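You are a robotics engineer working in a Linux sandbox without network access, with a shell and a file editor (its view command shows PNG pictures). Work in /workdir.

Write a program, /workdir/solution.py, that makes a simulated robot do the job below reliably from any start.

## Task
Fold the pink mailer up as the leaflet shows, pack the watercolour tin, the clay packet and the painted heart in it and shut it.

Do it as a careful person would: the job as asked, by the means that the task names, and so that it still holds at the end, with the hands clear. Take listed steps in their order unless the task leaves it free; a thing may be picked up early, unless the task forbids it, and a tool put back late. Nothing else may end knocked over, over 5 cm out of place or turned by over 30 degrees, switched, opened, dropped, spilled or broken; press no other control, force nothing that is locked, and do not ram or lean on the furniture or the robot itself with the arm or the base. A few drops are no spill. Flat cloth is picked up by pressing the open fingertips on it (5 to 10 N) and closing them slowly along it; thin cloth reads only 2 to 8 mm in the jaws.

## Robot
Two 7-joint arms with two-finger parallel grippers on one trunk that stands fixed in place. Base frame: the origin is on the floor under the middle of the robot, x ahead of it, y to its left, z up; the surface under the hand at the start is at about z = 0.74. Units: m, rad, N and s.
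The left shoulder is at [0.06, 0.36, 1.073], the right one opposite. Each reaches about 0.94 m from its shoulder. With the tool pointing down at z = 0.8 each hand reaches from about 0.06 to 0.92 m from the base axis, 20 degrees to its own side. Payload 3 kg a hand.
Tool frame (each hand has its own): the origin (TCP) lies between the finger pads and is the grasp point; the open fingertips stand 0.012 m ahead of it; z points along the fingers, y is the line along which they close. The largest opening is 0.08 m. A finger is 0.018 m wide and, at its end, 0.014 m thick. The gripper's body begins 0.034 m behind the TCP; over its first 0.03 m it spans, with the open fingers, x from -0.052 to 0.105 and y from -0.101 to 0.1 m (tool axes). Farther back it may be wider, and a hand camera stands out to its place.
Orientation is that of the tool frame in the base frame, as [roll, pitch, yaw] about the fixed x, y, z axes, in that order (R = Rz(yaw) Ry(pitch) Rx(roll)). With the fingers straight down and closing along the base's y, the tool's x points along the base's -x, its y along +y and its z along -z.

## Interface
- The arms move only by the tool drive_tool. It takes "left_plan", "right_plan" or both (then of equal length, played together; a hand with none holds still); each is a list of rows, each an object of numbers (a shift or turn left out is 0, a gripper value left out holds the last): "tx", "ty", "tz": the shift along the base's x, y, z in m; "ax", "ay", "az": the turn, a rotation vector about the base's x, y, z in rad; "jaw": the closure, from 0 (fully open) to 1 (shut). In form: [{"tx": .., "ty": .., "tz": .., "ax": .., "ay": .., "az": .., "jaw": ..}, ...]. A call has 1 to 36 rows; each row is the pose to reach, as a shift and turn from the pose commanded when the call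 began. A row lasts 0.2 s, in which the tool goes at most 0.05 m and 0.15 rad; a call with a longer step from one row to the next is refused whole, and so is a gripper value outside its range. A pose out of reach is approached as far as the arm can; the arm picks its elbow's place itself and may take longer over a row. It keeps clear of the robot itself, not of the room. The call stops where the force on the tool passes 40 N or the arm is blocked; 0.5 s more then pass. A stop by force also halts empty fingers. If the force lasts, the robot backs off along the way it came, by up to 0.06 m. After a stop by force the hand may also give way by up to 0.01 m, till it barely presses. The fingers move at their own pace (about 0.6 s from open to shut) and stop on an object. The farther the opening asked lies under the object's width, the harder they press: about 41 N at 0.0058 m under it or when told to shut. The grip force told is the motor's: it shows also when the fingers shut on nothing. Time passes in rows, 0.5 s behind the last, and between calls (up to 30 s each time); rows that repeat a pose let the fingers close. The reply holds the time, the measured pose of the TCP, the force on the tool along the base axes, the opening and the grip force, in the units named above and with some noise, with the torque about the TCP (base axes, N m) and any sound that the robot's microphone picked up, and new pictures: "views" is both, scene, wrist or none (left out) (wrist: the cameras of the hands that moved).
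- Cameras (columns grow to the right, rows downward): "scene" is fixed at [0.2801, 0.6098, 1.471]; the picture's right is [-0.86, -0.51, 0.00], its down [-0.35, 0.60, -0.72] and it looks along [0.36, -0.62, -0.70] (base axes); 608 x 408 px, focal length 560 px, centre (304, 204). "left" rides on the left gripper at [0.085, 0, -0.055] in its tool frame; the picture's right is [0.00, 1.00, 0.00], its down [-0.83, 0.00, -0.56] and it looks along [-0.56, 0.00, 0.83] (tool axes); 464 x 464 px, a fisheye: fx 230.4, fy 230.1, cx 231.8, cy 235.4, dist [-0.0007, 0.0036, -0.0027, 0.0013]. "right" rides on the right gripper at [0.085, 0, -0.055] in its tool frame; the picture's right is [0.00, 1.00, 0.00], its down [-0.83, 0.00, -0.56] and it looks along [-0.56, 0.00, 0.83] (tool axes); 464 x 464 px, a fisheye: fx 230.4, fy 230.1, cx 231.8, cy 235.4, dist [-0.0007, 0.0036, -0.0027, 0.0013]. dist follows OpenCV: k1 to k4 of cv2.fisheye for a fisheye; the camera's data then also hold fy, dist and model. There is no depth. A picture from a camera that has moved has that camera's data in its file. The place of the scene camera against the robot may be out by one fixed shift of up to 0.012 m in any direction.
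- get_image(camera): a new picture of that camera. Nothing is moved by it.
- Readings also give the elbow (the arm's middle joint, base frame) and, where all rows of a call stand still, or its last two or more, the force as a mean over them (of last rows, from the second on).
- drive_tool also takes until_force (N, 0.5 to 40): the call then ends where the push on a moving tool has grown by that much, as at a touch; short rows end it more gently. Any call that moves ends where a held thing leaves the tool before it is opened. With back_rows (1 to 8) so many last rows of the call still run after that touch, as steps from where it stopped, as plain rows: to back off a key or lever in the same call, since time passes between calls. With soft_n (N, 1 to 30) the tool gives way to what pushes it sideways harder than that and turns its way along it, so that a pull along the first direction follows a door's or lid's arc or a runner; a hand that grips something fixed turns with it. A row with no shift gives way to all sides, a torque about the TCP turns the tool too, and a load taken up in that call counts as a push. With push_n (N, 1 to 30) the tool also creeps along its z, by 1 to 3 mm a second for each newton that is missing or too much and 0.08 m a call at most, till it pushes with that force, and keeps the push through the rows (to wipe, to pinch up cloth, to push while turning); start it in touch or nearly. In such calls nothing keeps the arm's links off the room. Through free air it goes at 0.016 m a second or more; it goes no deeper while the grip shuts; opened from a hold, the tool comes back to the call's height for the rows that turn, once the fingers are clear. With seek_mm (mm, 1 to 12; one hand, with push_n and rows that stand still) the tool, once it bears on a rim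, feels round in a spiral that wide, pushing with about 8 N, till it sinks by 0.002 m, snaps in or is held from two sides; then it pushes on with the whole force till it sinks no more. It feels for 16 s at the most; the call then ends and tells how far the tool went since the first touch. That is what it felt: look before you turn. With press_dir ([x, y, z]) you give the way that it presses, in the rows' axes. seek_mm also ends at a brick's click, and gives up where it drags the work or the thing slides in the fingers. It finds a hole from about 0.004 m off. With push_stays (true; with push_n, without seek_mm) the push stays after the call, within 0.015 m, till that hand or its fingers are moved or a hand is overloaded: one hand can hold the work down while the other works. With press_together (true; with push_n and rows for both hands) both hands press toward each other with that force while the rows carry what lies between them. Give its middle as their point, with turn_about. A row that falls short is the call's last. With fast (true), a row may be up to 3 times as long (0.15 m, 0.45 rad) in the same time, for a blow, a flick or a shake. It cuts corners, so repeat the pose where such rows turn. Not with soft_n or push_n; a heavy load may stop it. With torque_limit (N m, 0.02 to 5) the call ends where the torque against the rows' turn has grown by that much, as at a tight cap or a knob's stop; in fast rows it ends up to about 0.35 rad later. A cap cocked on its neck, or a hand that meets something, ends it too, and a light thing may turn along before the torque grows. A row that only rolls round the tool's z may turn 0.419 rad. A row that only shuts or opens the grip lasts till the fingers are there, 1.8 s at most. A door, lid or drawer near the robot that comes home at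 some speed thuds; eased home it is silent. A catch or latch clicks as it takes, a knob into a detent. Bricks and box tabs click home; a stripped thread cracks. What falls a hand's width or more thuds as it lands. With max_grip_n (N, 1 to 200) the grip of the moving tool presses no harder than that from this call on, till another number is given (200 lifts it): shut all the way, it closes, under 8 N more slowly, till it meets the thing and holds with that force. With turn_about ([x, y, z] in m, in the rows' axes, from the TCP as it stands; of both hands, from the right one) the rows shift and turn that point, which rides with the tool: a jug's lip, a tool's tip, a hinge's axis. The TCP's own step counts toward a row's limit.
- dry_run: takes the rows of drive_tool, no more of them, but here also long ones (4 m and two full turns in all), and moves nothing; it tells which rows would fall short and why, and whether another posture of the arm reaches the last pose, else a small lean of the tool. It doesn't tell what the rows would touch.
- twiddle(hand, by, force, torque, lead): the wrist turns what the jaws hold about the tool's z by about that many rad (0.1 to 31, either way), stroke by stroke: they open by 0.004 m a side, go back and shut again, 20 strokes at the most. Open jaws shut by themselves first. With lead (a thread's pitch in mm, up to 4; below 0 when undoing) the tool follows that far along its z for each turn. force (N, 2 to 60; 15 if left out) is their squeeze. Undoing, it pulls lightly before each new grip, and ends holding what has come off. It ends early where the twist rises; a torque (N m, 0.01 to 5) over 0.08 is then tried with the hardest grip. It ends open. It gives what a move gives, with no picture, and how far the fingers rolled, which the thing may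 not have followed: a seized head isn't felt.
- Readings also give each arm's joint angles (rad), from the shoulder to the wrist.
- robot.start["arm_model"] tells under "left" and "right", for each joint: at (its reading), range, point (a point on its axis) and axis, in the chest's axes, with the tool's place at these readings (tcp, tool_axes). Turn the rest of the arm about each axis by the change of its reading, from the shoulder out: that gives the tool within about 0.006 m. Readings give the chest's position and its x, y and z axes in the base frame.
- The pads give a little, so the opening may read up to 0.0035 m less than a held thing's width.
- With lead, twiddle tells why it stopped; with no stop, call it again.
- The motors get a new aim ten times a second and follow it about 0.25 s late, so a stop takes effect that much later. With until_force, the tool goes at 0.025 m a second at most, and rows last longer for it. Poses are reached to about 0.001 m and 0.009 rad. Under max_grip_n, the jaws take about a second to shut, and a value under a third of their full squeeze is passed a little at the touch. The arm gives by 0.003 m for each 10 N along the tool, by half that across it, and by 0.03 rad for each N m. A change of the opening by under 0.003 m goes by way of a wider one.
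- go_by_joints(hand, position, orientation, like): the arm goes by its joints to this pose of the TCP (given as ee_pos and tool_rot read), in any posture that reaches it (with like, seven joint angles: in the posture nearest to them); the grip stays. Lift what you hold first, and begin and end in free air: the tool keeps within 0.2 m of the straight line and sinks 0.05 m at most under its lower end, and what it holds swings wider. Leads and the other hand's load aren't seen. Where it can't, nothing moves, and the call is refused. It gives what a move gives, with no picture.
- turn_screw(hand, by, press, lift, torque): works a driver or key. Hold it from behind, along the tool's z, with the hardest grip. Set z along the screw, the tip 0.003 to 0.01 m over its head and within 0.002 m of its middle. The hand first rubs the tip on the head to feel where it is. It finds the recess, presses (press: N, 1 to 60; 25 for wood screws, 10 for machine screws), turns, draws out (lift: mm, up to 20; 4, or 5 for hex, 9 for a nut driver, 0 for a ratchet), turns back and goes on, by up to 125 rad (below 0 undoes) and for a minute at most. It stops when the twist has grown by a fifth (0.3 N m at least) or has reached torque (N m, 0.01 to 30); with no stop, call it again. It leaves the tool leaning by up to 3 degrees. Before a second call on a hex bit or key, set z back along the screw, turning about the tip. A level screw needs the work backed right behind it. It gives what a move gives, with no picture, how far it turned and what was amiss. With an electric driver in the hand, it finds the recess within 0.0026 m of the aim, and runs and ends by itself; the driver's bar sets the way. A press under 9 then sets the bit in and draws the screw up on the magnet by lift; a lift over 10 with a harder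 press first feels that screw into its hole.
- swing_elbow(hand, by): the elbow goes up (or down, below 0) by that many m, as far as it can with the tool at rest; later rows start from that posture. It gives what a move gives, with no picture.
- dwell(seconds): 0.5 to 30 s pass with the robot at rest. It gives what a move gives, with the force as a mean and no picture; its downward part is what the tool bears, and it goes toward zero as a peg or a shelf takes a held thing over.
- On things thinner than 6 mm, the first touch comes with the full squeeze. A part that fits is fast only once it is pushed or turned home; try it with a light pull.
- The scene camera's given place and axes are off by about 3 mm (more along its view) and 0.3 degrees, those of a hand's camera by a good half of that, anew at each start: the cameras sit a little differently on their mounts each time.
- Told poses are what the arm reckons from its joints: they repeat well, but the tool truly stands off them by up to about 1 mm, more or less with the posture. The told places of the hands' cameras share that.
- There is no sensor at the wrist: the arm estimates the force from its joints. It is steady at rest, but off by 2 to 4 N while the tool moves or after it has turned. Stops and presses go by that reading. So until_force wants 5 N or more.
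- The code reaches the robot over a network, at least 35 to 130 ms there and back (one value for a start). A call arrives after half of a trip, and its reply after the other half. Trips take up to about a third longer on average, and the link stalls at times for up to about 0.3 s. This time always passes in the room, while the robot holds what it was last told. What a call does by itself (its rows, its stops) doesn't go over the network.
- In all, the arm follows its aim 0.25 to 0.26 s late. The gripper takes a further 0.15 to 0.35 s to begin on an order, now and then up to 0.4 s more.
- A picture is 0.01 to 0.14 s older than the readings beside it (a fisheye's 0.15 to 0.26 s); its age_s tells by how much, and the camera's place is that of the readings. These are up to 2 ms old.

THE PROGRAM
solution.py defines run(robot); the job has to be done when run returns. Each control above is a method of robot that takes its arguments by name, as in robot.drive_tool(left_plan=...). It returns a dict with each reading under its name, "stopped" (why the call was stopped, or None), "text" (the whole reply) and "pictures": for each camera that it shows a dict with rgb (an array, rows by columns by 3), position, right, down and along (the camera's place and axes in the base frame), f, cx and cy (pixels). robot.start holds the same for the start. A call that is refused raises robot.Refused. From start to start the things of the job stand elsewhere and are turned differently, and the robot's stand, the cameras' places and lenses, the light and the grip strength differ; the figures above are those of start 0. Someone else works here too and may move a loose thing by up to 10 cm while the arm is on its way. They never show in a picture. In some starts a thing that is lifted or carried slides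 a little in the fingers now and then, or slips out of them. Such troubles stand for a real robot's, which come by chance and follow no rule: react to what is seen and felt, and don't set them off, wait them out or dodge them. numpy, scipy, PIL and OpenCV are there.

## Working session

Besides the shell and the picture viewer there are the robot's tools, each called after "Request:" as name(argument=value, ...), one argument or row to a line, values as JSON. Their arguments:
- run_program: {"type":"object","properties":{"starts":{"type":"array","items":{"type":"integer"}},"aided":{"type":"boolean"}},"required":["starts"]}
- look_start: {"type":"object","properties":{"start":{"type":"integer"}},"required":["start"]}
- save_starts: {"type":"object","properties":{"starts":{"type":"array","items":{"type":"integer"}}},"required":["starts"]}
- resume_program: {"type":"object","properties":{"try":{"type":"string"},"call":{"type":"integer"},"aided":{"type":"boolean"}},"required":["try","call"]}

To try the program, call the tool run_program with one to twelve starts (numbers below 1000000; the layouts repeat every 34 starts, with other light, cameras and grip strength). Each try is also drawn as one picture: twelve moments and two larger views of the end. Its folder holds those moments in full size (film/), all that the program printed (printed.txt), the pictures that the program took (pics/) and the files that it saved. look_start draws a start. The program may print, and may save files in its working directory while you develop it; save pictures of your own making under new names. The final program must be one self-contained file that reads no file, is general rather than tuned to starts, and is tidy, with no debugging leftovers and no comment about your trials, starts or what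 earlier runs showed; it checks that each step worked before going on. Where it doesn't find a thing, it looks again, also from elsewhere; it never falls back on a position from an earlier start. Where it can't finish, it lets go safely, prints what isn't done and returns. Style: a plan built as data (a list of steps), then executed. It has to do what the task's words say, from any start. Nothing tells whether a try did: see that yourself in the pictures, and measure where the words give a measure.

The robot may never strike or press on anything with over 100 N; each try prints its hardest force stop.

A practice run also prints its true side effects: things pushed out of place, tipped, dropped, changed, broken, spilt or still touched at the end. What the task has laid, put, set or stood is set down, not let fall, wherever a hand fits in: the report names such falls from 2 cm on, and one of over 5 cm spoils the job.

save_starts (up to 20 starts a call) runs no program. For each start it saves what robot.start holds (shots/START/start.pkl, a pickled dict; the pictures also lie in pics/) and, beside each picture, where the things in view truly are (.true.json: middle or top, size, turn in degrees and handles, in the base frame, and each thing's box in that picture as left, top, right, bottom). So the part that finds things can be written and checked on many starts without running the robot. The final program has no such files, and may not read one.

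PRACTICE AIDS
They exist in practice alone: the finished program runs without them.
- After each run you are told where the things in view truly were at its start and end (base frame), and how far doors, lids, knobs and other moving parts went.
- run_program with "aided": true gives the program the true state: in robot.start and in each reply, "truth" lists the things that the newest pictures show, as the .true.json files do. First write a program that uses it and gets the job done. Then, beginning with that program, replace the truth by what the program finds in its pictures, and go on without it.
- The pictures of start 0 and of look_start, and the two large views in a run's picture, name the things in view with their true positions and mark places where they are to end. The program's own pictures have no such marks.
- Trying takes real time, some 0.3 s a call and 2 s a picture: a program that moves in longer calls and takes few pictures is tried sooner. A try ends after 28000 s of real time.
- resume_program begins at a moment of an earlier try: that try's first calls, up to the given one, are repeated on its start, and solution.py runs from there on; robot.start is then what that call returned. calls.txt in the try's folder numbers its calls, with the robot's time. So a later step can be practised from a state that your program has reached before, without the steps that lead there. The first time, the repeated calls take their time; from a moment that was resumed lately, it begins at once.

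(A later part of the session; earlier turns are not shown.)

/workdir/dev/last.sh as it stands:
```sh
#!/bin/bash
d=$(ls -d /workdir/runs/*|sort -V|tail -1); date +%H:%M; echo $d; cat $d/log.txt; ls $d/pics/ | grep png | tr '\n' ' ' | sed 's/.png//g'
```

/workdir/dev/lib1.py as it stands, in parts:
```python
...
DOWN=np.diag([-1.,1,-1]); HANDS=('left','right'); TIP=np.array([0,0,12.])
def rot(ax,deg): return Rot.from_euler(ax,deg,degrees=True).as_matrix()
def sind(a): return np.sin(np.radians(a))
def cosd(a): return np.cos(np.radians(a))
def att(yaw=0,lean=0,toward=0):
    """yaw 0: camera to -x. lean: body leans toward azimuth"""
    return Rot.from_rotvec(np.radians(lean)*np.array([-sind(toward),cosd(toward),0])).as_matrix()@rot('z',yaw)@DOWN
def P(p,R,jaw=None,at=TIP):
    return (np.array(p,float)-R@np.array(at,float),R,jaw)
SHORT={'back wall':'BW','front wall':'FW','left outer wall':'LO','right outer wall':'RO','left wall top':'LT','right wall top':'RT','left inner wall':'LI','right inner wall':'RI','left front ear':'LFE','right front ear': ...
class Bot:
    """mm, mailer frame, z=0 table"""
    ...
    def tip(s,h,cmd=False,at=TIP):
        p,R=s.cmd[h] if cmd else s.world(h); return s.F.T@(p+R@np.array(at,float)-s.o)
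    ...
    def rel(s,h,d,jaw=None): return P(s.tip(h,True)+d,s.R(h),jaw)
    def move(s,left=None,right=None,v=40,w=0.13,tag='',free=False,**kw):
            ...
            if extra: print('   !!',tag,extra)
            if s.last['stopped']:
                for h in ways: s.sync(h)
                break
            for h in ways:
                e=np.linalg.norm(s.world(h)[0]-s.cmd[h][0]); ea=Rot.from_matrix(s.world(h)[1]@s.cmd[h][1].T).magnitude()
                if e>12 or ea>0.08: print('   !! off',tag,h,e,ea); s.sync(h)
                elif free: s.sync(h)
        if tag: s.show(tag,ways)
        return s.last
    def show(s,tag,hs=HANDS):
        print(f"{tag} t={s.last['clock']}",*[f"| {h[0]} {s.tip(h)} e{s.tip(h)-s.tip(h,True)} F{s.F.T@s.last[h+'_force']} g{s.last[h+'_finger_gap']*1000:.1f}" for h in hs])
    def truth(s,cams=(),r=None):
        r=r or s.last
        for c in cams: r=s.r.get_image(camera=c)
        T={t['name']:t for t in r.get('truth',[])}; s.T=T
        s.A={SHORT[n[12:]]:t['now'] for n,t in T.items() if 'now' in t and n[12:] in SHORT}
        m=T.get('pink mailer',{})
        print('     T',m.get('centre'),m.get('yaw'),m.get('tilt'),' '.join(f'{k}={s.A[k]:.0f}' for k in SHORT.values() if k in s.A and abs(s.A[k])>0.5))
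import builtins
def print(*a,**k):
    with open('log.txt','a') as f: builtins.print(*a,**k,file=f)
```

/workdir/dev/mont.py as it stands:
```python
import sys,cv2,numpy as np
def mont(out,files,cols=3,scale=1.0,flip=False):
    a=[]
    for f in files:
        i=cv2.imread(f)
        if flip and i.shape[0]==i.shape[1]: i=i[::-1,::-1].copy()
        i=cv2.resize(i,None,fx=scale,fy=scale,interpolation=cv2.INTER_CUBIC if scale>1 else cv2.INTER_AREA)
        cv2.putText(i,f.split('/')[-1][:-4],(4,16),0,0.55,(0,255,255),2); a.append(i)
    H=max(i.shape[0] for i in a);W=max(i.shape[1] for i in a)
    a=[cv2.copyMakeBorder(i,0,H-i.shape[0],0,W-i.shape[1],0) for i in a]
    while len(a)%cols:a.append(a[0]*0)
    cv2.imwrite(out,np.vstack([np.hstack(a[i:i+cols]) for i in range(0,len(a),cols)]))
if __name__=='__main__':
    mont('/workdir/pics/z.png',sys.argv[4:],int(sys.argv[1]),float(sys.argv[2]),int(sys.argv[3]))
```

```bash
/workdir/dev/last.sh
```

```text
21:36
/workdir/runs/007_start0
pre t=3.4 | l [-80.2 150.7  40.2] e[0. 0. 0.] F[-2.6 -0.4  0. ] g0.0 | r [ -80.4 -150.3   39.7] e[0. 0. 0.] F[ 0.7 -3.9 -1.6] g0.0
down t=6.2 | l [-79.8 149.1   0.2] e[0.2 0.4 0.7] F[-4.4  0.5  2.7] g0.0 | r [ -79.7 -148.7    0.9] e[0.3 0.  1.4] F[ 0.2 -3.   1.8] g0.0
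     T [0.563, 0.075, 0.741] -90.0 0 
in134 t=7.9 | l [-80.2 143.1   0.5] e[-0.2  0.4  0.8] F[-3.8  0.9  3.3] g0.0 | r [ -79.9 -144.5    0.9] e[ 0.1 -1.8  1.2] F[-0.3 -7.2  3.8] g0.0
     T [0.563, 0.075, 0.741] -90.0 0 
in133 t=8.8 | l [-80.2 142.7   0.5] e[-0.2  1.   0.8] F[-2.8  4.4  3.6] g0.0 | r [ -79.9 -144.4    0.9] e[ 0.1 -2.7  1.2] F[ 0.4 -9.5  4.1] g0.0
     T [0.563, 0.074, 0.742] -90.0 0 
in132 t=9.6 | l [-80.2 142.7   0.5] e[-0.2  2.   0.8] F[-3.6  6.8  3.9] g0.0 | r [ -79.8 -144.3    0.9] e[ 0.2 -3.6  1.2] F[ -0.9 -13.    4.3] g0.0
     T [0.563, 0.074, 0.742] -90.0 0 
in131 t=10.5 | l [-80.2 142.7   0.5] e[-0.2  3.   0.8] F[-4.8  9.   4.5] g0.0 | r [ -79.9 -144.3    0.9] e[ 0.1 -4.6  1.2] F[  0.1 -15.1   4.6] g0.0
     T [0.563, 0.074, 0.742] -90.0 0 
a4 t=11.6 | l [-80.2 143.2   2.4] e[-0.2  3.6 -0.8] F[-2.7  8.5 -0.5] g0.0 | r [ -79.7 -144.3    2.1] e[ 0.3 -4.7 -1.1] F[  1.5 -12.4  -1.3] g0.0
     T [0.563, 0.075, 0.742] -90.0 0 LFE=2 RFE=1
a8 t=12.6 | l [-80.4 143.1   5.7] e[-0.4  3.8 -0.7] F[-2.7  9.5  0.1] g0.0 | r [ -80.1 -143.8    5.1] e[-0.1 -4.5 -1.3] F[  2.2 -11.3  -0.5] g0.0
     T [0.563, 0.075, 0.741] -90.0 0 LFE=6 RFE=5
a12 t=13.7 | l [-80.3 142.6   9.4] e[-0.3  3.9 -0.2] F[-2.   9.8  0.7] g0.0 | r [ -79.8 -143.3    8.6] e[ 0.2 -4.6 -1. ] F[  2.5 -12.   -0.3] g0.0
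     T [0.563, 0.075, 0.742] -90.0 0 LFE=10 RFE=9
a20 t=14.9 | l [-79.8 141.   16.3] e[0.2 4.  0.6] F[-2.1 11.6  1.7] g0.0 | r [ -79.6 -142.    15.3] e[ 0.4 -5.1 -0.4] F[  2.4 -12.7  -0.3] g0.0
     T [0.563, 0.075, 0.741] -90.0 0 LFE=18 RFE=17
a30 t=16.2 | l [-80. 138.  24.] e[0.  4.4 1. ] F[-1.2 13.6  5.1] g0.0 | r [ -79.7 -138.6   24.2] e[ 0.3 -5.1  1.2] F[  0.1 -14.4   3. ] g0.0
     T [0.563, 0.075, 0.741] -90.0 0 LFE=28 RFE=28
a40 t=17.5 | l [-79.9 133.2  31.8] e[0.1 4.2 2.2] F[-3.  11.4  7.5] g0.0 | r [ -79.6 -134.    31.5] e[ 0.4 -5.1  1.9] F[ -0.1 -15.3   5.3] g0.0
     T [0.563, 0.075, 0.741] -90.0 0 LFE=38 RFE=38
     T [0.563, 0.075, 0.741] -90.0 0 LFE=38 RFE=38
rel t=19.5 | l [-80.2 153.1  29.8] e[-0.2 -0.6 -0.2] F[-3.5 -0.5 -0.4] g0.0 | r [ -79.9 -154.1   30.8] e[ 0.1 -0.4  0.8] F[ 2.2 -1.9 -0.3] g0.0
     T [0.564, 0.075, 0.741] -90.0 0 LFE=15 RFE=14
     T [0.564, 0.075, 0.741] -90.0 0 LFE=15 RFE=14
a70 t=29.4 | l [-79.9 107.2  36.5] e[0.1 0.5 0.8] F[-2.   1.   0.5] g0.0 | r [ -80.7 -107.7   35.8] e[-0.7 -1.   0.1] F[ 0.9 -2.8 -0.2] g0.0
     T [0.564, 0.075, 0.742] -90.0 0 LFE=76 RFE=76
back t=31.9 | l [-79.9 154.    1.4] e[0.1 0.3 0.4] F[-2.1  0.3  0.4] g0.0 | r [ -80.1 -154.2    1.1] e[-0.1 -0.5  0.1] F[-0.1 -1.1 -0.6] g0.0
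     T [0.563, 0.075, 0.742] -90.0 0 LFE=36 RFE=37
     T [0.563, 0.075, 0.742] -90.0 0 LFE=36 RFE=37
a90 t=45.5 | l [-80.1  94.4  38.5] e[-0.1  0.7  0.5] F[-2.5  0.9 -0.2] g0.0 | r [-80.  -94.9  38.3] e[ 0.  -1.2  0.3] F[ 2.5 -4.2  0. ] g0.0
     T [0.562, 0.075, 0.743] -90.0 1 LFE=92 RFE=91
back t=48.4 | l [-80.5 153.5   1.4] e[-0.5 -0.2  0.4] F[-2.6 -0.3 -0.3] g0.0 | r [ -79.6 -154.8    1.6] e[ 0.4 -1.1  0.6] F[ 0.4 -1.9 -0.8] g0.0
     T [0.562, 0.075, 0.742] -90.0 0 LFE=45 RFE=45
     T [0.562, 0.075, 0.742] -90.0 0 LFE=45 RFE=45
a110 t=62.6 | l [-79.8  81.3  35.9] e[0.2 0.6 0.2] F[-2.8  1.8 -0.4] g0.0 | r [-80.2 -80.9  36. ] e[-0.2 -0.2  0.3] F[ 1.6 -4.6  0.9] g0.0
     T [0.561, 0.073, 0.742] -90.0 0 LFE=110 RFE=116
held t=83.2 | l [-79.9  81.3  35.9] e[0.1 0.6 0.2] F[-2.6  1.3 -0.6] g0.0 | r [-80.  -81.   36.3] e[ 0.  -0.3  0.6] F[ 1.6 -3.8  1. ] g0.0
     T [0.561, 0.073, 0.742] -90.0 0 LFE=110 RFE=116
back t=86.6 | l [-80.  153.7   1.6] e[0.  0.  0.6] F[-3.   0.   0.6] g0.0 | r [ -79.4 -154.3    1.8] e[ 0.6 -0.6  0.8] F[ 1.2 -2.9 -1.4] g0.0
     T [0.561, 0.073, 0.742] -90.0 0 LFE=65 RFE=68
     T [0.561, 0.073, 0.742] -90.0 0 LFE=65 RFE=68
a130 t=101.1 | l [-79.6  69.2  29. ] e[ 0.4 -0.1 -0.1] F[-2.2  1.6 -0.1] g0.0 | r [-79.7 -70.2  29.6] e[ 0.3 -1.   0.5] F[ 0.3 -3.3 -0.1] g0.0
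     T [0.561, 0.074, 0.742] -90.0 0 LFE=134 RFE=134
back t=104.8 | l [-79.8 154.1   1. ] e[0.2 0.4 0. ] F[-1.2  0.4  0.8] g0.0 | r [ -80.2 -154.1    1.7] e[-0.2 -0.4  0.7] F[ 2.1 -1.6  0.5] g0.0
     T [0.561, 0.074, 0.742] -90.0 0 LFE=70 RFE=72
     T [0.561, 0.074, 0.742] -90.0 0 LFE=70 RFE=72
     T [0.561, 0.074, 0.742] -90.0 0 LFE=70 RFE=72
000_left 000_right 000_scene 005_left 006_right 019_left 020_right 046_left 047_right 
```

```bash
cd /workdir/dev
cat lib1.py - > ../solution.py <<'E'
def run(robot):
    b=Bot(robot)
    b.move(left=P([0,0,30],DOWN,80),free=True)
    b.move(left=P([0,0,7],DOWN),v=10); b.move(left=P([0,0,0],DOWN),v=2,tag='press')
    b.move(left=P([-60,0,0],DOWN),v=8,tag='drag'); b.truth()
    b.move(left=P([-60,0,60],DOWN),v=20); b.truth()
    b.o[:2]=np.array(b.T['pink mailer']['centre'][:2])*1000
    RR=att(0,15,180); AT=[8.7,0,12]
    def RL(l=0): return att(18.8,l,180)
    b.move(left=P([220,97,40],RL(),0,AT),free=True)
    b.move(right=P([-35,-10,40],RR,80),free=True)
    b.move(right=P([-35,-10,10],RR),left=P([220,97,5],RL(),0,AT),v=10)
    b.move(right=P([-35,-10,-4],RR),left=P([217,97,-0.5],RL(),0,AT),v=2,tag='hold'); b.truth(['left','right'])
    for x in (211,209,207,206): b.move(left=P([x,97,-0.3],RL(),0,AT),v=2,tag=f'in{x}')
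    def arc(a,r,l): return P([54+r*cosd(a)+1.5*sind(a),97,1.5+r*sind(a)-1.5*cosd(a)],RL(l),0,AT)
    a0=0
    for a in (3,8,15,25,40,55,70,85):
        b.move(left=[arc(t,152,t*0.3) for t in np.linspace(a0,a,5)[1:]],v=5,tag=f'a{a}'); b.truth(); a0=a
    b.truth(['scene','left'])
    b.move(left=b.rel('left',[30,20,20]),v=10,tag='rel'); b.truth()
    b.move(left=b.rel('left',[0,150,0]),v=20,tag='rel'); b.truth(['scene','right'])
    b.last=robot.dwell(seconds=5); b.truth()
E
```

```text
(no output)
```

Request:
run_program(
  starts=[0],
  aided=true,
)

```text
start 0: the program ran to its end; ended at 53 s after 30 calls; force stops 0; side effects: gift box is still touched; picture: runs/008_start0/film.png
truly, at the start (base frame, m): pink mailer middle [0.563, 0.075, 0.741], turned -90.0 degrees; watercolour tin middle [0.635, -0.308, 0.754], turned -91.0 degrees; pink mailer inside top [0.567, 0.075, 0.743], turned -90.0 degrees; clay packet middle [0.55, -0.301, 0.754], turned -100.0 degrees; painted heart middle [0.465, -0.294, 0.754], turned -85.0 degrees; pink mailer back wall middle [0.649, 0.075, 0.741], turned to -0.0 degrees (shut 90.0, open 0.0); pink mailer left outer wall middle [0.563, 0.195, 0.741], turned to -0.0 degrees (shut 90.0, open 0.0); pink mailer left back ear middle [0.647, 0.184, 0.741], turned to 0.0 degrees (shut 90.0, open 0.0); pink mailer left wall top middle [0.563, 0.23, 0.741], turned to 0.0 degrees (shut 90.0, open 0.0); pink mailer front wall middle [0.478, 0.075, 0.741], turned to 0.0 degrees (shut 90.0, open 0.0); pink mailer left front ear middle [0.479, 0.184, 0.741], turned to -0.0 degrees (shut 90.0, open 0.0); gift board middle [0.55, -0.301, 0.743], turned -95.0 degrees; pink mailer lid middle [0.732, 0.075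, 0.741], turned to -0.0 degrees (shut 90.0, open 0.0); pink mailer left lid wing middle [0.733, 0.175, 0.741], turned to 0.0 degrees (shut 90.0, open 0.0); pink mailer left inner wall middle [0.563, 0.264, 0.741], turned to 0.0 degrees (shut 90.0, open 0.0); pink mailer right back ear middle [0.647, -0.034, 0.741], turned to 0.0 degrees (shut 90.0, open 0.0)
truly, at the end (base frame, m): pink mailer middle [0.543, 0.075, 0.741], turned -90.0 degrees; watercolour tin middle [0.635, -0.308, 0.754], turned -91.0 degrees; pink mailer inside top [0.547, 0.075, 0.743], turned -90.0 degrees; pink mailer front wall middle [0.458, 0.075, 0.742], turned to 0.2 degrees (shut 90.0, open 0.0); pink mailer right front ear middle [0.46, -0.034, 0.742], turned to 0.0 degrees (shut 90.0, open 0.0); pink mailer right outer wall middle [0.544, -0.045, 0.742], turned to 0.3 degrees (shut 90.0, open 0.0); pink mailer back wall middle [0.625, 0.076, 0.756], turned to 28.1 degrees (shut 90.0, open 0.0); pink mailer left front ear middle [0.458, 0.183, 0.742], turned to 0.0 degrees (shut 90.0, open 0.0); pink mailer left outer wall middle [0.542, 0.195, 0.742], turned to 0.0 degrees (shut 90.0, open 0.0); pink mailer right wall top middle [0.544, -0.08, 0.742], turned to -0.0 degrees (shut 90.0, open 0.0); pink mailer right back ear middle [0.624, -0.033, 0.756], turned to 0.0 degrees (shut 90.0, open 0.0); pink mailer left back ear middle [0.623, 0.184, 0.756], turned to 0.0 degrees (shut 90.0, open 0.0); pink mailer left wall top middle [0.542, 0.23, 0.742], turned to -0.0 degrees (shut 90.0, open 0.0); pink mailer right inner wall middle [0.544, -0.114, 0.742], turned to -0.0 degrees (shut 90.0, open 0.0); pink mailer lid middle [0.699, 0.076, 0.796], turned to -0.3 degrees (shut 90.0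, open 0.0); pink mailer left inner wall middle [0.542, 0.264, 0.742], turned to -0.0 degrees (shut 90.0, open 0.0)
truly, parts that move: pink mailer back wall turns from 90 (shut) to 0 (open) degrees: -0 at the start, -0 to 78.5 on the way, 28.1 at the end; pink mailer left outer wall turns from 90 (shut) to 0 (open) degrees: -0 at the start, -0 to -0 on the way, 0 at the end; pink mailer left back ear turns from 90 (shut) to 0 (open) degrees: 0 at the start, 0 to 0 on the way, 0 at the end; pink mailer left wall top turns from 90 (shut) to 0 (open) degrees: 0 at the start, 0 to 0 on the way, -0 at the end; pink mailer front wall turns from 90 (shut) to 0 (open) degrees: 0 at the start, 0 to 0.2 on the way, 0.2 at the end; pink mailer left front ear turns from 90 (shut) to 0 (open) degrees: -0 at the start, -0 to -0 on the way, 0 at the end; pink mailer lid turns from 90 (shut) to 0 (open) degrees: -0 at the start, -0.3 to 13.9 on the way, -0.3 at the end; pink mailer left lid wing turns from 90 (shut) to 0 (open) degrees: 0 at the start, 0 to 7 on the way, 0.6 at the end
```

```bash
/workdir/dev/last.sh
```

```text
21:42
/workdir/runs/008_start0
press t=4.6 | l [0.2 0.  3.4] e[0.2 0.  3.4] F[-3.   1.2  7.3] g80.0
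drag t=6.8 | l [-59.6  -0.5   3.6] e[ 0.4 -0.5  3.6] F[2.  1.  7.3] g80.0
     T [0.543, 0.074, 0.741] -90.0 0 
     T [0.543, 0.074, 0.742] -90.0 0 
hold t=18.2 | l [225.8  99.2   0.5] e[ 0.5 -0.6  1. ] F[-0.7  1.   3.3] g0.0 | r [-34.7 -10.    5.7] e[ 0.3 -0.   9.7] F[-5.7 -6.3 22.4] g80.0
     T [0.543, 0.074, 0.741] -90.0 0 
in211 t=20.1 | l [221.  100.4   0.3] e[1.7 0.6 0.6] F[3.3 0.5 3.5] g0.0
in209 t=21.0 | l [218.4 100.3   0.5] e[1.1 0.5 0.8] F[2.9 1.3 4.4] g0.0
in207 t=21.9 | l [216.9 100.3   0.6] e[1.6 0.5 0.9] F[2.8 1.1 3.2] g0.0
in206 t=22.7 | l [216.7 100.3   0.6] e[2.5 0.5 0.9] F[6.9 0.1 2.2] g0.0
a3 t=24.2 | l [215.9 101.3   6.6] e[ 1.8  1.5 -1.5] F[ 4.7  1.7 -0.4] g0.0
     T [0.543, 0.074, 0.741] -90.0 0 BW=2 LID=1
a8 t=25.7 | l [214.6 101.4  19.9] e[ 1.6  1.6 -1.6] F[ 6.   1.9 -0.5] g0.0
     T [0.543, 0.074, 0.741] -90.0 0 BW=5 LID=4 LW=2
a15 t=27.2 | l [211.  101.3  38.8] e[ 1.6  1.5 -1.2] F[6.1 3.7 0.4] g0.0
     T [0.543, 0.075, 0.741] -90.0 0 BW=9 LID=8 LW=2
a25 t=29.5 | l [202.  101.   64.3] e[ 1.4  1.2 -1.1] F[5.6 1.3 0.1] g0.0
     T [0.543, 0.075, 0.742] -90.0 0 BW=16 LID=13 LW=4
a40 t=32.5 | l [180.7 101.   99.4] e[ 1.2  1.2 -0.4] F[3.9 1.3 1.6] g0.0
     T [0.543, 0.075, 0.741] -90.0 0 BW=30 LID=14 LW=5
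a55 t=35.6 | l [151.8 100.8 127.8] e[1.5 1.  0.3] F[3.4 2.6 3.7] g0.0
     T [0.543, 0.075, 0.741] -90.0 0 BW=44 LID=14 LW=5
a70 t=38.7 | l [117.  100.7 148.2] e[1.9 0.9 1.4] F[3.5 1.9 5.8] g0.0
     T [0.543, 0.075, 0.741] -90.0 0 BW=61 LID=11 TK=-6 LW=6
a85 t=41.8 | l [ 77.8 100.  158.9] e[1.6 0.1 2.6] F[2.6 1.4 8.4] g0.0
     T [0.543, 0.075, 0.741] -90.0 0 BW=78 LID=5 TK=-14 LW=7
     T [0.543, 0.075, 0.741] -90.0 0 BW=78 LID=5 TK=-14 LW=7
rel t=43.8 | l [106.  120.  175.6] e[-0.1  0.2 -0.7] F[-0.8 -0.4  0.4] g0.0
     T [0.543, 0.075, 0.741] -90.0 0 BW=28 LW=1
rel t=46.8 | l [106.1 269.7 175.9] e[-0.  -0.1 -0.4] F[-0.4  0.   0.2] g0.0
     T [0.543, 0.075, 0.741] -90.0 0 BW=28
     T [0.543, 0.075, 0.741] -90.0 0 BW=28
000_left 000_right 000_scene 012_left 013_right 030_scene 031_left 034_scene 035_right 
```

```bash
cd /workdir/dev; cat > replica.py <<'E'
"""Own rough model (from measurements) of blank + floating hands, with the robot's call interface."""
import numpy as np, mujoco, cv2, pickle, itertools
from scipy.spatial.transform import Rotation as Rot
from scipy.spatial import ConvexHull
from scipy.optimize import least_squares
def sym(h): return h+[(x,-y) for x,y in h[::-1]]
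PAN=[('base',None,None,None,sym([(-54,88),(54,88)]),0),
 ('front wall','base',(-54,0),(0,1,0),sym([(-116.5,85),(-54,85)]),170),
 ('back wall','base',(54,0),(0,-1,0),sym([(54,85),(117,85)]),170),
 ('lid','back wall',(117,0),(0,-1,0),sym([(117,77),(222,77)]),154),
 ('tuck flap','lid',(222,0),(0,-1,0),sym([(222,71),(264,71),(275,66),(280,55)]),142)]
for s,n in((1,'left'),(-1,'right')):
    m=lambda L:[(x,s*y) for x,y in L]; ax=(s,0,0)
    ear=[(56.5,85),(56.5,131),(60,134.5),(99,134.5),(113,110),(115,85)]
    PAN+=[(n+' front ear','front wall',(-86,85*s),ax,m([(-x,y) for x,y in ear]),58),(n+' back ear','back wall',(86,85*s),ax,m(ear),58),
     (n+' lid wing','lid',(168,77*s),ax,m([(119.5,77),(130,100),(150,118),(166,130),(198,130),(216,77)]),97),
     (n+' outer wall','base',(0,88.2*s),ax,m([(-54,88.2),(54,88.2),(54,151.2),(-54,151.2)]),108),
     (n+' wall top',n+' outer wall',(0,151.2*s),ax,m([(-51,151.2),(51,151.2),(51,158.1),(-51,158.1)]),102),
     (n+' inner wall',n+' wall top',(0,158.1*s),ax,m([(-51,158.1),(51,158.1),(48.5,219),(-48.5,219)]),102)]
def box(x,y,z): return list(itertools.product(x,y,z))
def cyl(r,z): return [(r*np.cos(a),r*np.sin(a),k) for a in np.arange(12)*np.pi/6 for k in z]
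HAND={'body':box((-16,16),(-100,100),(-34,))+box((-22,22),(-102,102),(-70,))+box((-23,23),(-92,92),(-112,))+cyl(32,(-95,-105)),
 'bbox':box((-52,-29),(-17,17),(-44,-80)),'cam':[(x,y,z) for x,z in((75,-62),(94,-47),(110,-69),(91,-84)) for y in(-14,14)],
 'rod':box((28,),(-5,5),(-88,-99))+box((85,),(-5,5),(-66,-77)),'l7':cyl(45,(-103,-160)),'l6':cyl(50,(-160,-285))}
FING={'f':box((-8.75,8.75),(9,14),(12.2,))+box((-9,9),(9,15),(-7,))+box((-10.4,10.4),(20,26),(-22,))+box((-10.5,10.5),(0,26),(-41,)),'pad':box((-8.5,8.5),(0,9.5),(-6,11.4))}
def vs(v): return ' '.join(f'{x/1000:.5f}' for x in np.ravel(v))
class Refused(Exception): pass
ARM=pickle.load(open('/workdir/shots/0/start.pkl','rb'))['arm_model']
def fk(h,q):
    a=ARM[h];R=np.eye(3);t=np.zeros(3);pts=[]
    for i in range(7):
        p=np.array(a['point'][i]);pts.append(R@p+t+[0,0,1.073]);Q=cv2.Rodrigues(np.array(a['axis'][i])*(q[i]-a['at'][i]))[0];t=t+R@(p-Q@p);R=R@Q
    return R@a['tcp']+t+[0,0,1.073],R@np.array(a['tool_axes']).T,pts
def ik(h,p,R,q0):
    lo,hi=np.array(ARM[h]['range']).T
    def f(q):
        pp,RR,_=fk(h,q);return np.r_[pp-p,0.3*cv2.Rodrigues(RR@R.T)[0].ravel(),0.003*(q-q0),0.0006*q[2]]
    r=least_squares(f,np.clip(q0,lo+.031,hi-.031),bounds=(lo+.03,hi-.03),max_nfev=15);return r.x,np.linalg.norm(r.fun[:6])
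class Sim:
    Refused=Refused
    def __init__(s,frame=(563,75,0),mu=0.45,My=0.8,check_ik=False):
        s.My=My;s.check_ik=check_ik;A=[];s.verts={}
        def geom(n,v,**k):
            A.append(f'<mesh name="{n}" vertex="{vs(v)}"/>');s.verts[n]=np.array(v,float)/1000
            return f'<geom name="{n}" type="mesh" mesh="{n}" '+' '.join(f'{a}="{b}"' for a,b in k.items())+'/>'
        def body(P,pp):
            n,_,piv,ax,poly,L=P;piv=np.array(piv or(0,0),float)
            g=geom(n,[(x-piv[0],y-piv[1],z) for x,y in poly for z in(-1.45,1.45)],density=165)
            head=f'<body name="{n}" pos="{vs([*(piv-pp),0])}"><joint name="{n}" axis="{ax[0]} {ax[1]} {ax[2]}" damping="{L*2e-5}" armature="2e-5" range="-178 178"/>' if ax else f'<body name="base" pos="{vs([frame[0],frame[1],741.5])}" euler="0 0 {frame[2]}"><freejoint/>'
            return head+g+''.join(body(c,piv) for c in PAN if c[1]==n)+'</body>'
        W=body(PAN[0],0);s.cmd={'left':(np.array([.58,frame[1]/1000+.05,1.02]),np.diag([-1.,1,-1])),'right':(np.array([.52,frame[1]/1000-.4,1.03]),np.diag([-1.,1,-1]))};act='';eq=''
        for h in s.cmd:
            k=h[0].upper()
            W+=f'<body name="{h}" gravcomp="1" pos="{vs(s.cmd[h][0]*1000)}" quat="0 0 1 0"><joint type="free" name="{h}"/><inertial pos="0 0 0" mass="1" diaginertia=".01 .01 .01"/>'+''.join(geom(k+'.'+n,v) for n,v in HAND.items())
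            for sg in(1,-1):
                W+=f'<body name="{h}{sg}" gravcomp="1"><inertial pos="0 0 0" mass=".05" diaginertia="1e-5 1e-5 1e-5"/><joint name="{h}{sg}" type="slide" axis="0 {sg} 0" damping="100" armature="1"/>'+''.join(geom(f'{k}.{n}{"+" if sg>0 else "-"}',np.array(v)*[1,sg,1],friction=1.0 if n=='pad' else mu) for n,v in FING.items())+'</body>'
            W+='</body>';eq+=f'<joint joint1="{h}1" joint2="{h}-1" solref="0.003 1"/>';act+=f'<exclude body1="{h}1" body2="{h}-1"/>'
        s.m=m=mujoco.MjModel.from_xml_string(f'<mujoco><option timestep="0.001" integrator="implicitfast" cone="elliptic" impratio="30"/><default><geom friction="{mu}" solref="0.003 1" solimp="0.97 0.995 0.0005"/></default><asset>{"".join(A)}</asset><worldbody><geom name="table" type="plane" size="2 2 1" pos="0 0 .74"/>{W}</worldbody><equality>{eq}</equality><contact>{act}</contact></mujoco>')
        s.d=mujoco.MjData(m);s.names=[p[0] for p in PAN[1:]];s.qi=np.array([m.joint(n).qposadr[0] for n in s.names]);s.vi=np.array([m.joint(n).dofadr[0] for n in s.names])
        s.L=np.array([p[5] for p in PAN[1:]])/1000;s.mx=np.full(16,np.radians(12));s.jaw={h:0. for h in s.cmd};s.gap={h:.08 for h in s.cmd};s.grip={h:35. for h in s.cmd};s.lock=np.zeros(16,bool)
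        for h in s.cmd:
            for sg in(1,-1): s.d.joint(f'{h}{sg}').qpos[0]=.04
        s.q={h:np.array(ARM[h]['at']) for h in s.cmd};s.frames=[];s.con={}
        mujoco.mj_forward(m,s.d);s.start=s.reply()
    def save(s,f): pickle.dump((s.d.qpos.copy(),s.d.time,s.mx,s.jaw,s.gap,s.lock,s.cmd,s.q),open(f,'wb'))
    def load(s,f):
        s.d.qpos[:],s.d.time,s.mx,s.jaw,s.gap,s.lock,s.cmd,s.q=pickle.load(open(f,'rb'));mujoco.mj_forward(s.m,s.d);s.start=s.reply()
    def run(s,to,T):
        m,d=s.m,s.d;n=int(T*500);a=dict(s.cmd);rv={h:cv2.Rodrigues(to[h][1]@a[h][1].T)[0].ravel() for h in a}
        H=[(h,m.body(h).id,m.joint(h).dofadr[0],m.joint(h+'1').qposadr[0],m.joint(h+'1').dofadr[0]) for h in a]
        for i in range(1,n+1):
            for h,b,v,jq,jv in H:
                p=a[h][0]+(to[h][0]-a[h][0])*i/n;R=cv2.Rodrigues(rv[h]*i/n)[0]@a[h][1];Rb=d.xmat[b].reshape(3,3)
                d.qfrc_applied[v:v+3]=2500*(p-d.xpos[b])-90*(d.qvel[v:v+3]-(to[h][0]-a[h][0])/T)
                d.qfrc_applied[v+3:v+6]=35*cv2.Rodrigues(Rb.T@R)[0].ravel()-1*(d.qvel[v+3:v+6]-Rb.T@rv[h]/T)
                s.gap[h]+=np.clip(.08*(1-s.jaw[h])-(.004 if s.jaw[h]==1 else 0)-s.gap[h],-2.7e-4,2.7e-4)
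                d.qfrc_applied[jv:jv+2]=np.clip(7000*(s.gap[h]-2*d.qpos[jq]),-s.grip[h],40)+max(0,-d.qpos[jq])*1e5
            th=d.qpos[s.qi];s.mx=np.maximum(s.mx,th);r=.58*(s.mx-np.radians(12))
            d.qfrc_applied[s.vi]=-s.My*s.L*np.clip((th-r)/(s.mx-r),-1,1)
            for k in(7,13):
                if not s.lock[k] and abs(th[k]-1.571)<.1 and abs(th[k:k+3].sum()-4.712)<.05: s.lock[k:k+3]=True;s.con['CLICK']=0
            d.qfrc_applied[s.vi[s.lock]]=-1.*(th[s.lock]-np.pi/2)
            mujoco.mj_step(m,d,2)
            if i%20==0:
                f=np.zeros(6);c={}
                for j in range(d.ncon):
                    g=sorted(m.geom(x).name for x in d.contact[j].geom)
                    if '.' in g[0]+g[1]: mujoco.mj_contactForce(m,d,j,f);k='>'.join(g);c[k]=c.get(k,0)+f[0]
                for k in c: s.con[k]=max(s.con.get(k,0),c[k])
        s.cmd=dict(to)
    def drive_tool(s,left_plan=None,right_plan=None,max_grip_n=None,**k):
        a=dict(s.cmd);pl={h:p for h,p in(('left',left_plan),('right',right_plan)) if p};N=len(next(iter(pl.values())))
        for i in range(N):
            to=dict(a)
            for h,p in pl.items():
                r=p[i];to[h]=(a[h][0]+[r.get(x,0) for x in('tx','ty','tz')],Rot.from_rotvec([r.get(x,0) for x in('ax','ay','az')]).as_matrix()@a[h][1]);s.jaw[h]=r.get('jaw',s.jaw[h])
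                if max_grip_n: s.grip[h]=min(35,max_grip_n)
                assert np.linalg.norm(to[h][0]-s.cmd[h][0])<.0501
                if s.check_ik and(i%2 or i==N-1):
                    s.q[h],e=ik(h,*to[h],s.q[h])
                    if e>.001: s.con['IK '+h]=max(s.con.get('IK '+h,0),e*1000)
            s.run(to,.2)
        s.run(s.cmd,.5);return s.reply()
    def dwell(s,seconds): s.run(s.cmd,min(seconds,1));return s.reply()
    def get_image(s,camera): return s.reply()
    def reply(s):
        d=s.d;r={'stopped':None,'clock':round(d.time,1),'pictures':{},'text':'C '+', '.join(f'{k} {v:.0f}' for k,v in s.con.items()) if s.con else 'clock'};s.con={}
        for h in s.cmd:
            b=d.body(h);r[h+'_ee_pos']=b.xpos.copy();r[h+'_tool_rot']=Rot.from_matrix(b.xmat.reshape(3,3)).as_euler('xyz');r[h+'_force']=2500*(b.xpos-s.cmd[h][0]);r[h+'_finger_gap']=2*d.joint(h+'1').qpos[0];r[h+'_joint angles']=s.q[h]
        R=d.body('base').xmat.reshape(3,3)
        r['truth']=[{'name':'pink mailer','centre':np.round(d.body('base').xpos,4).tolist(),'yaw':round(np.degrees(np.arctan2(R[1,0],R[0,0]))-90,1),'tilt':round(np.degrees(np.arccos(min(1,R[2,2]))))}]+[{'name':'pink mailer '+n,'now':np.degrees(d.qpos[i]),'pivot':d.joint(n).xanchor.tolist(),'axis':d.joint(n).xaxis.tolist()} for n,i in zip(s.names,s.qi)]
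        return r
    def snap(s,tag,az=140,el=25):
        s.frames.append((tag,s.d.xpos.copy(),s.d.xmat.copy()))
    def film(s,az=140,el=25,cols=5,S=330,sc=850,sel=None,c=(0,0,.08)):
        ims=[];az,el=np.radians([az,el]);w=np.array([np.cos(az)*np.cos(el),np.sin(az)*np.cos(el),np.sin(el)]);u=np.array([-np.sin(az),np.cos(az),0]);v=np.cross(u,w);C=np.array([u,v,w])
        o=s.frames[0][1][s.m.body('base').id]+c
        for tag,xp,xm in(s.frames if sel is None else s.frames[sel]):
            im=np.full((S,S,3),(170,150,110),np.uint8);Z=np.full((S,S),-1e9);ID=np.zeros((S,S),int)
            for gi,(n,V) in enumerate(s.verts.items()):
                b=s.m.geom(n).bodyid[0];Q=(V@xm[b].reshape(3,3).T+xp[b]-o)@C.T*sc+[S/2,S/2,0];Hh=ConvexHull(Q)
                col=np.array((170,160,250) if '.' not in n else(70,70,70) if n[2:5] in('pad','cam','rod','bbo') else(240,240,240) if n[0]=='L' else(190,240,200))
                for t,e in zip(Hh.simplices,Hh.equations):
                    if e[2]<.02: continue
                    M=np.zeros((S,S),np.uint8);cv2.fillConvexPoly(M,np.int32(Q[t,:2]*16),1,8,4);y,x=np.nonzero(M);z=np.minimum(-(e[0]*x+e[1]*y+e[3])/e[2],Q[t,2].max());k=z>Z[y,x];y,x=y[k],x[k]
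                    Z[y,x]=z[k];im[y,x]=col*(.65+.35*np.clip(e[:3]@[.4,-.6,.69],-.5,1));ID[y,x]=gi+1
            im[1:,1:][(ID[1:,1:]!=ID[:-1,1:])|(ID[1:,1:]!=ID[1:,:-1])]//=2
            cv2.putText(im,tag,(3,14),0,.5,(0,0,0));ims.append(im)
        while len(ims)%cols: ims.append(ims[0]*0)
        cv2.imwrite('/workdir/pics/z.png',np.vstack([np.hstack(ims[i:i+cols]) for i in range(0,len(ims),cols)]))
E
python3 - <<'E'
import re
s=open('lib1.py').read()
s=s[:s.index("import builtins")]
s=s.replace("""    def show(s,tag,hs=HANDS):
""","""    def reframe(s,cams=('left',)):
        s.truth(cams); m=s.T.get('pink mailer')
        E=[];Y=[]
        for n,p,a in (('front wall',(-54,0),90),('back wall',(54,0),-90),('left outer wall',(0,88.2),0),('right outer wall',(0,-88.2),180)):
            t=s.T.get('pink mailer '+n)
            if t: Y.append((np.degrees(np.arctan2(t['axis'][1],t['axis'][0]))-a+180)%360-180); E.append((np.array(t['pivot'][:2])*1000,p))
        if not Y: print('   no frame'); return
        s.F=rot('z',np.mean(Y))
        if m: E.append((np.array(m['centre'][:2])*1000,(0,0)))
        s.o[:2]=np.mean([q-s.F[:2,:2]@p for q,p in E],0); print('     frame',s.o[:2],round(np.mean(Y),1))
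    def show(s,tag,hs=HANDS):
        if hasattr(s.r,'snap'): s.r.snap(tag)
""")
s=s.replace("""        if tag: s.show(tag,ways)""","""        if tag: s.show(tag,ways); s.truth()""")
s=s.replace("""        print('     T',m.get('centre'),m.get('yaw'),m.get('tilt'),' '.join(f'{k}={s.A[k]:.0f}' for k in SHORT.values() if k in s.A and abs(s.A[k])>0.5))""",
"""        old=s.__dict__.setdefault('old',{}); ch=[k for k in SHORT.values() if k in s.A and abs(s.A[k]-old.get(k,0))>1.2]; old.update({k:s.A[k] for k in ch})
        d=np.r_[s.F.T@(np.array(m['centre'])*1000-s.o)-[0,0,1.5],m['yaw']+90-np.degrees(np.arctan2(s.F[1,0],s.F[0,0])),m['tilt']] if m else np.zeros(5)
        if ch or abs(d).max()>1.2: print('     T',d.round().astype(int) if abs(d).max()>1.2 else '',' '.join(f'{k}={s.A[k]:.0f}' for k in ch))""")
s=s.replace("""{s.tip(h)} e{s.tip(h)-s.tip(h,True)} F{s.F.T@s.last[h+'_force']} g""","""e{s.tip(h)-s.tip(h,True)} F{(s.F.T@s.last[h+'_force']).round().astype(int)} g""")
s+='''import builtins
def print(*a,**k):
    if os.environ.get('REPLICA'): builtins.print(*a,**k); return
    with open('log.txt','a') as f: builtins.print(*a,**k,file=f)
'''
open('lib1.py','w').write(s)
E
cat > st1.py <<'E'
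BACKF=[-8.7,0,12]; CAMF=[8.7,0,12]
def hold(b,h,x,y,R,top=70,z0=6.5):
    b.move(**{h:[P([x,y,top],R,80),P([x,y,14],R,80)]},free=True)
    b.move(**{h:P([x,y,z0-10],R)},v=4)
def unhold(b,h,z=70):
    b.move(**{h:b.rel(h,[0,0,14])},v=5); b.move(**{h:b.rel(h,[0,0,z])},free=True)
def lift_front(b):
    Y=-28
    b.move(left=P([-122,Y,50],DOWN,0,BACKF),free=True)
    hold(b,'right',45,-55,att(90,22,-90))
    b.move(left=P([-122,Y,5],DOWN,0,BACKF),v=15)
    b.move(left=[P([-121,Y,-.5],DOWN,0,BACKF),P([-112.5,Y,-.5],DOWN,0,BACKF)],v=2,tag='fw press'); b.truth(['left'])
    def arc(a,r): return P([-54-r*cosd(a)-1.5*sind(a),Y,1.5+r*sind(a)-1.5*cosd(a)],DOWN,0,BACKF)
    b.move(left=[arc(a,58.5) for a in range(4,31,4)],v=5,tag='fw28')
    b.move(left=[arc(a,59) for a in range(32,69,4)],v=5,tag='fw68')
    b.move(left=[b.rel('left',[-8,0,12]),b.rel('left',[-20,60,60])],v=15,tag='fw rel')
    unhold(b,'right')
def lift_back(b):
    def RL(l=0): return rot('y',-l)@att(18.8)
    b.move(left=[P([-50,200,130],RL(),0,CAMF),P([217,97,60],RL(6),0,CAMF)],right=[P([0,-130,90],att(45,15,-135),80),P([-25,-10,70],att(0,15,180),80)],free=True)
    hold(b,'right',-25,-10,att(0,15,180))
    b.move(left=P([217,97,6],RL(6),0,CAMF),v=15)
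    b.move(left=[P([215,97,-.5],RL(6),0,CAMF),P([205.5,97,-.5],RL(6),0,CAMF)],v=2,tag='bw press'); b.truth(['left','right'])
    def arc(a,r): return P([54+r*cosd(a)+1.5*sind(a),97,1.5+r*sind(a)-1.5*cosd(a)],RL(6+.4*a),0,CAMF)
    b.move(left=[arc(a,151.5) for a in range(3,31,3)],v=9,tag='bw30')
    b.move(left=[arc(a,151.5) for a in range(34,83,4)],v=12,tag='bw82')
    b.move(left=[b.rel('left',[15,10,20]),b.rel('left',[15,130,20])],v=20,tag='bw rel')
    unhold(b,'right')
def fold_back(b):
    b.move(right=P([-20,-150,90],att(45,15,-135),80))
    hold(b,'right',0,-185,att(90,22,-90))
    # finger's side pushes on the underside of the left wing, the hand leaning outward
    def arc(a,r,y,off=14):
        R=rot('y',-np.clip(a-70,-25,0))@att(-90,np.interp(a,[10,50],[25,35]),90)
        return P([54+r*cosd(a)+off*sind(a),y,1.5+r*sind(a)-off*cosd(a)],att(-90,38,90),0)
    b.move(left=[P([180,220,120],att(-90,38,90),0),arc(20,130,170)],free=True)
    b.move(left=arc(20,130,118),v=15,tag='under')
    for a0,a1 in((25,60),(65,100),(105,135)):
        b.move(left=[arc(a,130,118) for a in range(a0,a1+1,5)],v=15,tag=f'bw{a1}')
E
cat > rr.py <<'E'
import os,sys,time;os.environ['REPLICA']='1'
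from replica import *
def setup(files,state=None,frame=(563,75,0),**k):
    G={}
    for f in ['lib1.py']+files: exec(open(f).read(),G)
    s=Sim(frame,**k)
    if state: s.load(state)
    b=G['Bot'](s,frame); b.reframe(); return G,s,b
E
time python3 - <<'E'
from rr import *
G,s,b=setup(['st1.py'],check_ik=True)
G['lift_front'](b);G['lift_back'](b);s.save('s1.pkl');s.film(cols=4)
E
```

```text
     frame [563.  75.] 0.0
   !!  ['C R.f+>base 13, R.f->back wall 13']
   !!  ['C R.f+>base 13, R.f->back wall 12']
   !! fw press ['C R.f+>base 13, R.f->back wall 13, L.f+>table 3, L.f->table 3, L.f+>front wall 5, L.f->front wall 5']
fw press t=10.1 | l e[-4.1  0.   0.7] F[-10   0   2] g-0.5
   !! fw28 ['C R.f+>base 14, L.f+>front wall 5, L.f->front wall 7, R.f->back wall 14']
fw28 t=12.0 | l e[-3.7  0.2  0.8] F[-9  0  2] g-0.5
     T  FW=27
   !! fw68 ['C R.f+>base 14, L.f+>front wall 4, L.f->front wall 6, R.f->back wall 14']
fw68 t=14.5 | l e[-1.1  0.1  0.4] F[-3  0  1] g-0.5
     T  FW=68
   !! fw rel ['C R.f+>base 13, L.f+>front wall 0, L.f->front wall 2, R.f->back wall 12']
fw rel t=16.4 | l e[ 0. -0.  0.] F[0 0 0] g-0.5
     T  FW=32
   !!  ['C R.f+>base 10, R.f->back wall 10']
   !!  ['C R.f+>base 12, R.f->base 12']
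   !!  ['C R.f+>base 11, R.f->base 11']
   !! bw press ['C R.f+>base 11, R.f->base 11, L.f+>table 8, L.f+>left lid wing 8, L.f->left lid wing 3']
bw press t=28.1 | l e[3.9 0.7 1.2] F[10  2  3] g-0.5
   !! bw30 ['C R.f+>base 11, R.f->base 11, L.f+>left lid wing 6, L.f->left lid wing 8']
bw30 t=30.6 | l e[-0.  0. -0.] F[0 0 0] g-0.5
     T  LID=3
   !! bw82 ['C R.f+>base 11, R.f->base 11']
bw82 t=33.7 | l e[-0. -0. -0.] F[0 0 0] g-0.5
   !! bw rel ['C R.f+>base 11, R.f->base 11']
bw rel t=36.0 | l e[-0. -0. -0.] F[0 0 0] g-0.5
   !!  ['C R.f+>base 9, R.f->base 9']
real	0m37.681s
user	0m24.217s
sys	0m0.222s
```

View /workdir/pics/z.png

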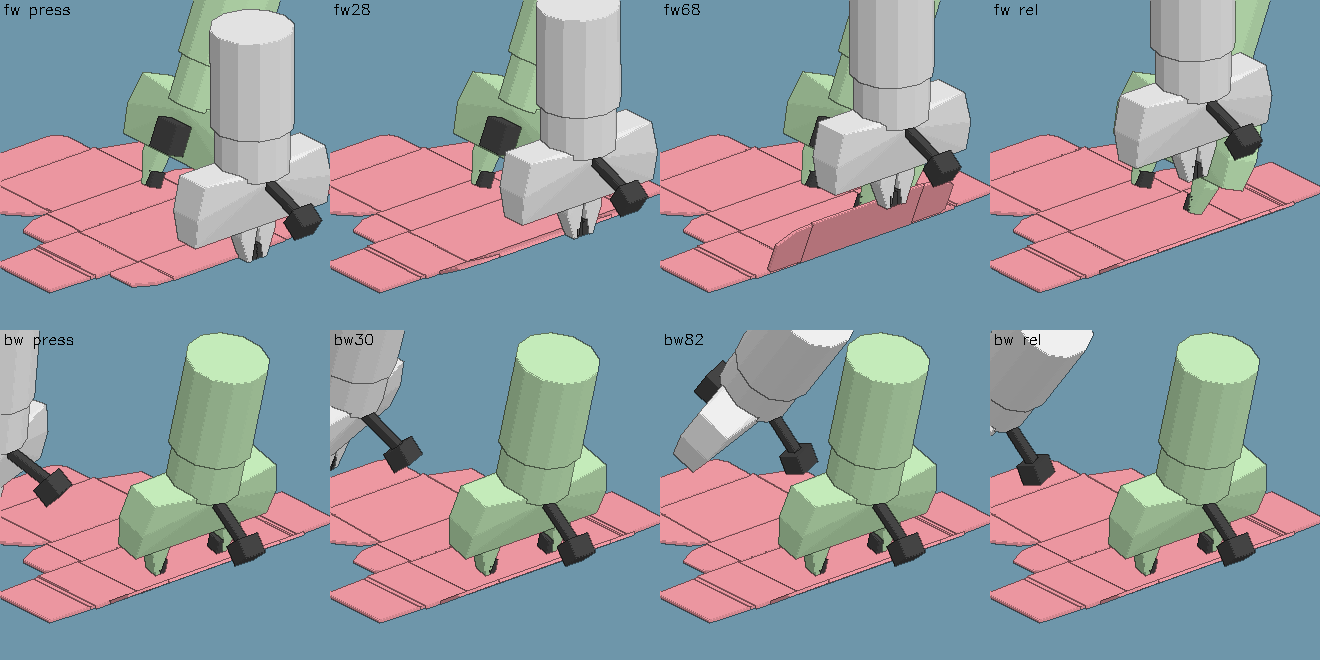

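```bash
cd /workdir/dev; python3 - <<'E'
s=open('st1.py').read()
s=s.replace("RL(6+.4*a)","RL(.35*a)").replace("RL(6)","RL(0)")
s=s[:s.index("def fold_back")]
s+='''def fold_back(b):
    b.move(right=P([-20,-150,90],att(45,15,-135),80))
    hold(b,'right',0,-180,att(90,22,-90))
    def pt(a,r,y,off,lean): return P([54+r*cosd(a)+off*sind(a),y,1.5+r*sind(a)-off*cosd(a)],att(-90,lean,90),0)
    def arc(a,y=114): return pt(a,np.interp(a,[25,90,150],[115,115,125]),y,np.interp(a,[25,90,160],[30,19,11]),38)
    b.move(left=[P([150,220,140],att(-90,38,90),0),arc(24,160)],free=True)
    b.move(left=arc(24),v=15,tag='under'); b.truth(['right'])
    for a0,a1 in((30,60),(65,100),(105,135),(140,165)):
        b.move(left=[arc(a) for a in range(a0,a1+1,5)],v=15,tag=f'bw{a1}')
    b.truth(['scene','right'])
    b.move(left=[pt(168,110,60,9,15),pt(168,50,60,5,0),pt(173,50,60,4,0)],v=10,tag='press')
    b.truth(['scene','right'])
    b.move(left=[pt(160,50,60,7,0),pt(160,110,60,9,15)]+[arc(a) for a in range(155,70,-10)]+[arc(75,170)],v=20,tag='bw rel'); b.truth(['scene','right'])
def fold_front(b):
    Y=30
    def pt(x,z,l=0): return P([x,Y,z],att(0,l,180),0,BACKF)
    def arc(a,r=48): return pt(-54-r*cosd(a)-1.5*sind(a),1.5+r*sind(a)-1.5*cosd(a),(a-90)*.15)
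    b.move(left=[P([-60,200,120],att(-45,15,135),0),pt(-125,70)],free=True); b.reframe(['left'])
    b.move(left=pt(-122,10),v=20)
    b.move(left=[pt(-112,10),pt(-98,18),pt(-75,32),arc(90)],v=8,tag='fw90')
    b.move(left=[arc(a) for a in range(95,171,5)]+[arc(173)],v=8,tag='fw173'); b.truth(['scene','right'])
    b.move(left=[arc(a) for a in range(160,89,-10)]+[pt(-90,50),pt(-100,100)],v=15,tag='fw rel'); b.truth(['scene','right'])
'''
open('st1.py','w').write(s)
E
cat lib1.py st1.py - > ../solution.py <<'E'
def run(robot):
    b=Bot(robot); b.reframe(())
    lift_front(b); b.reframe(); lift_back(b); b.reframe(['right']); fold_back(b); fold_front(b)
E
```

```text
(no output)
```

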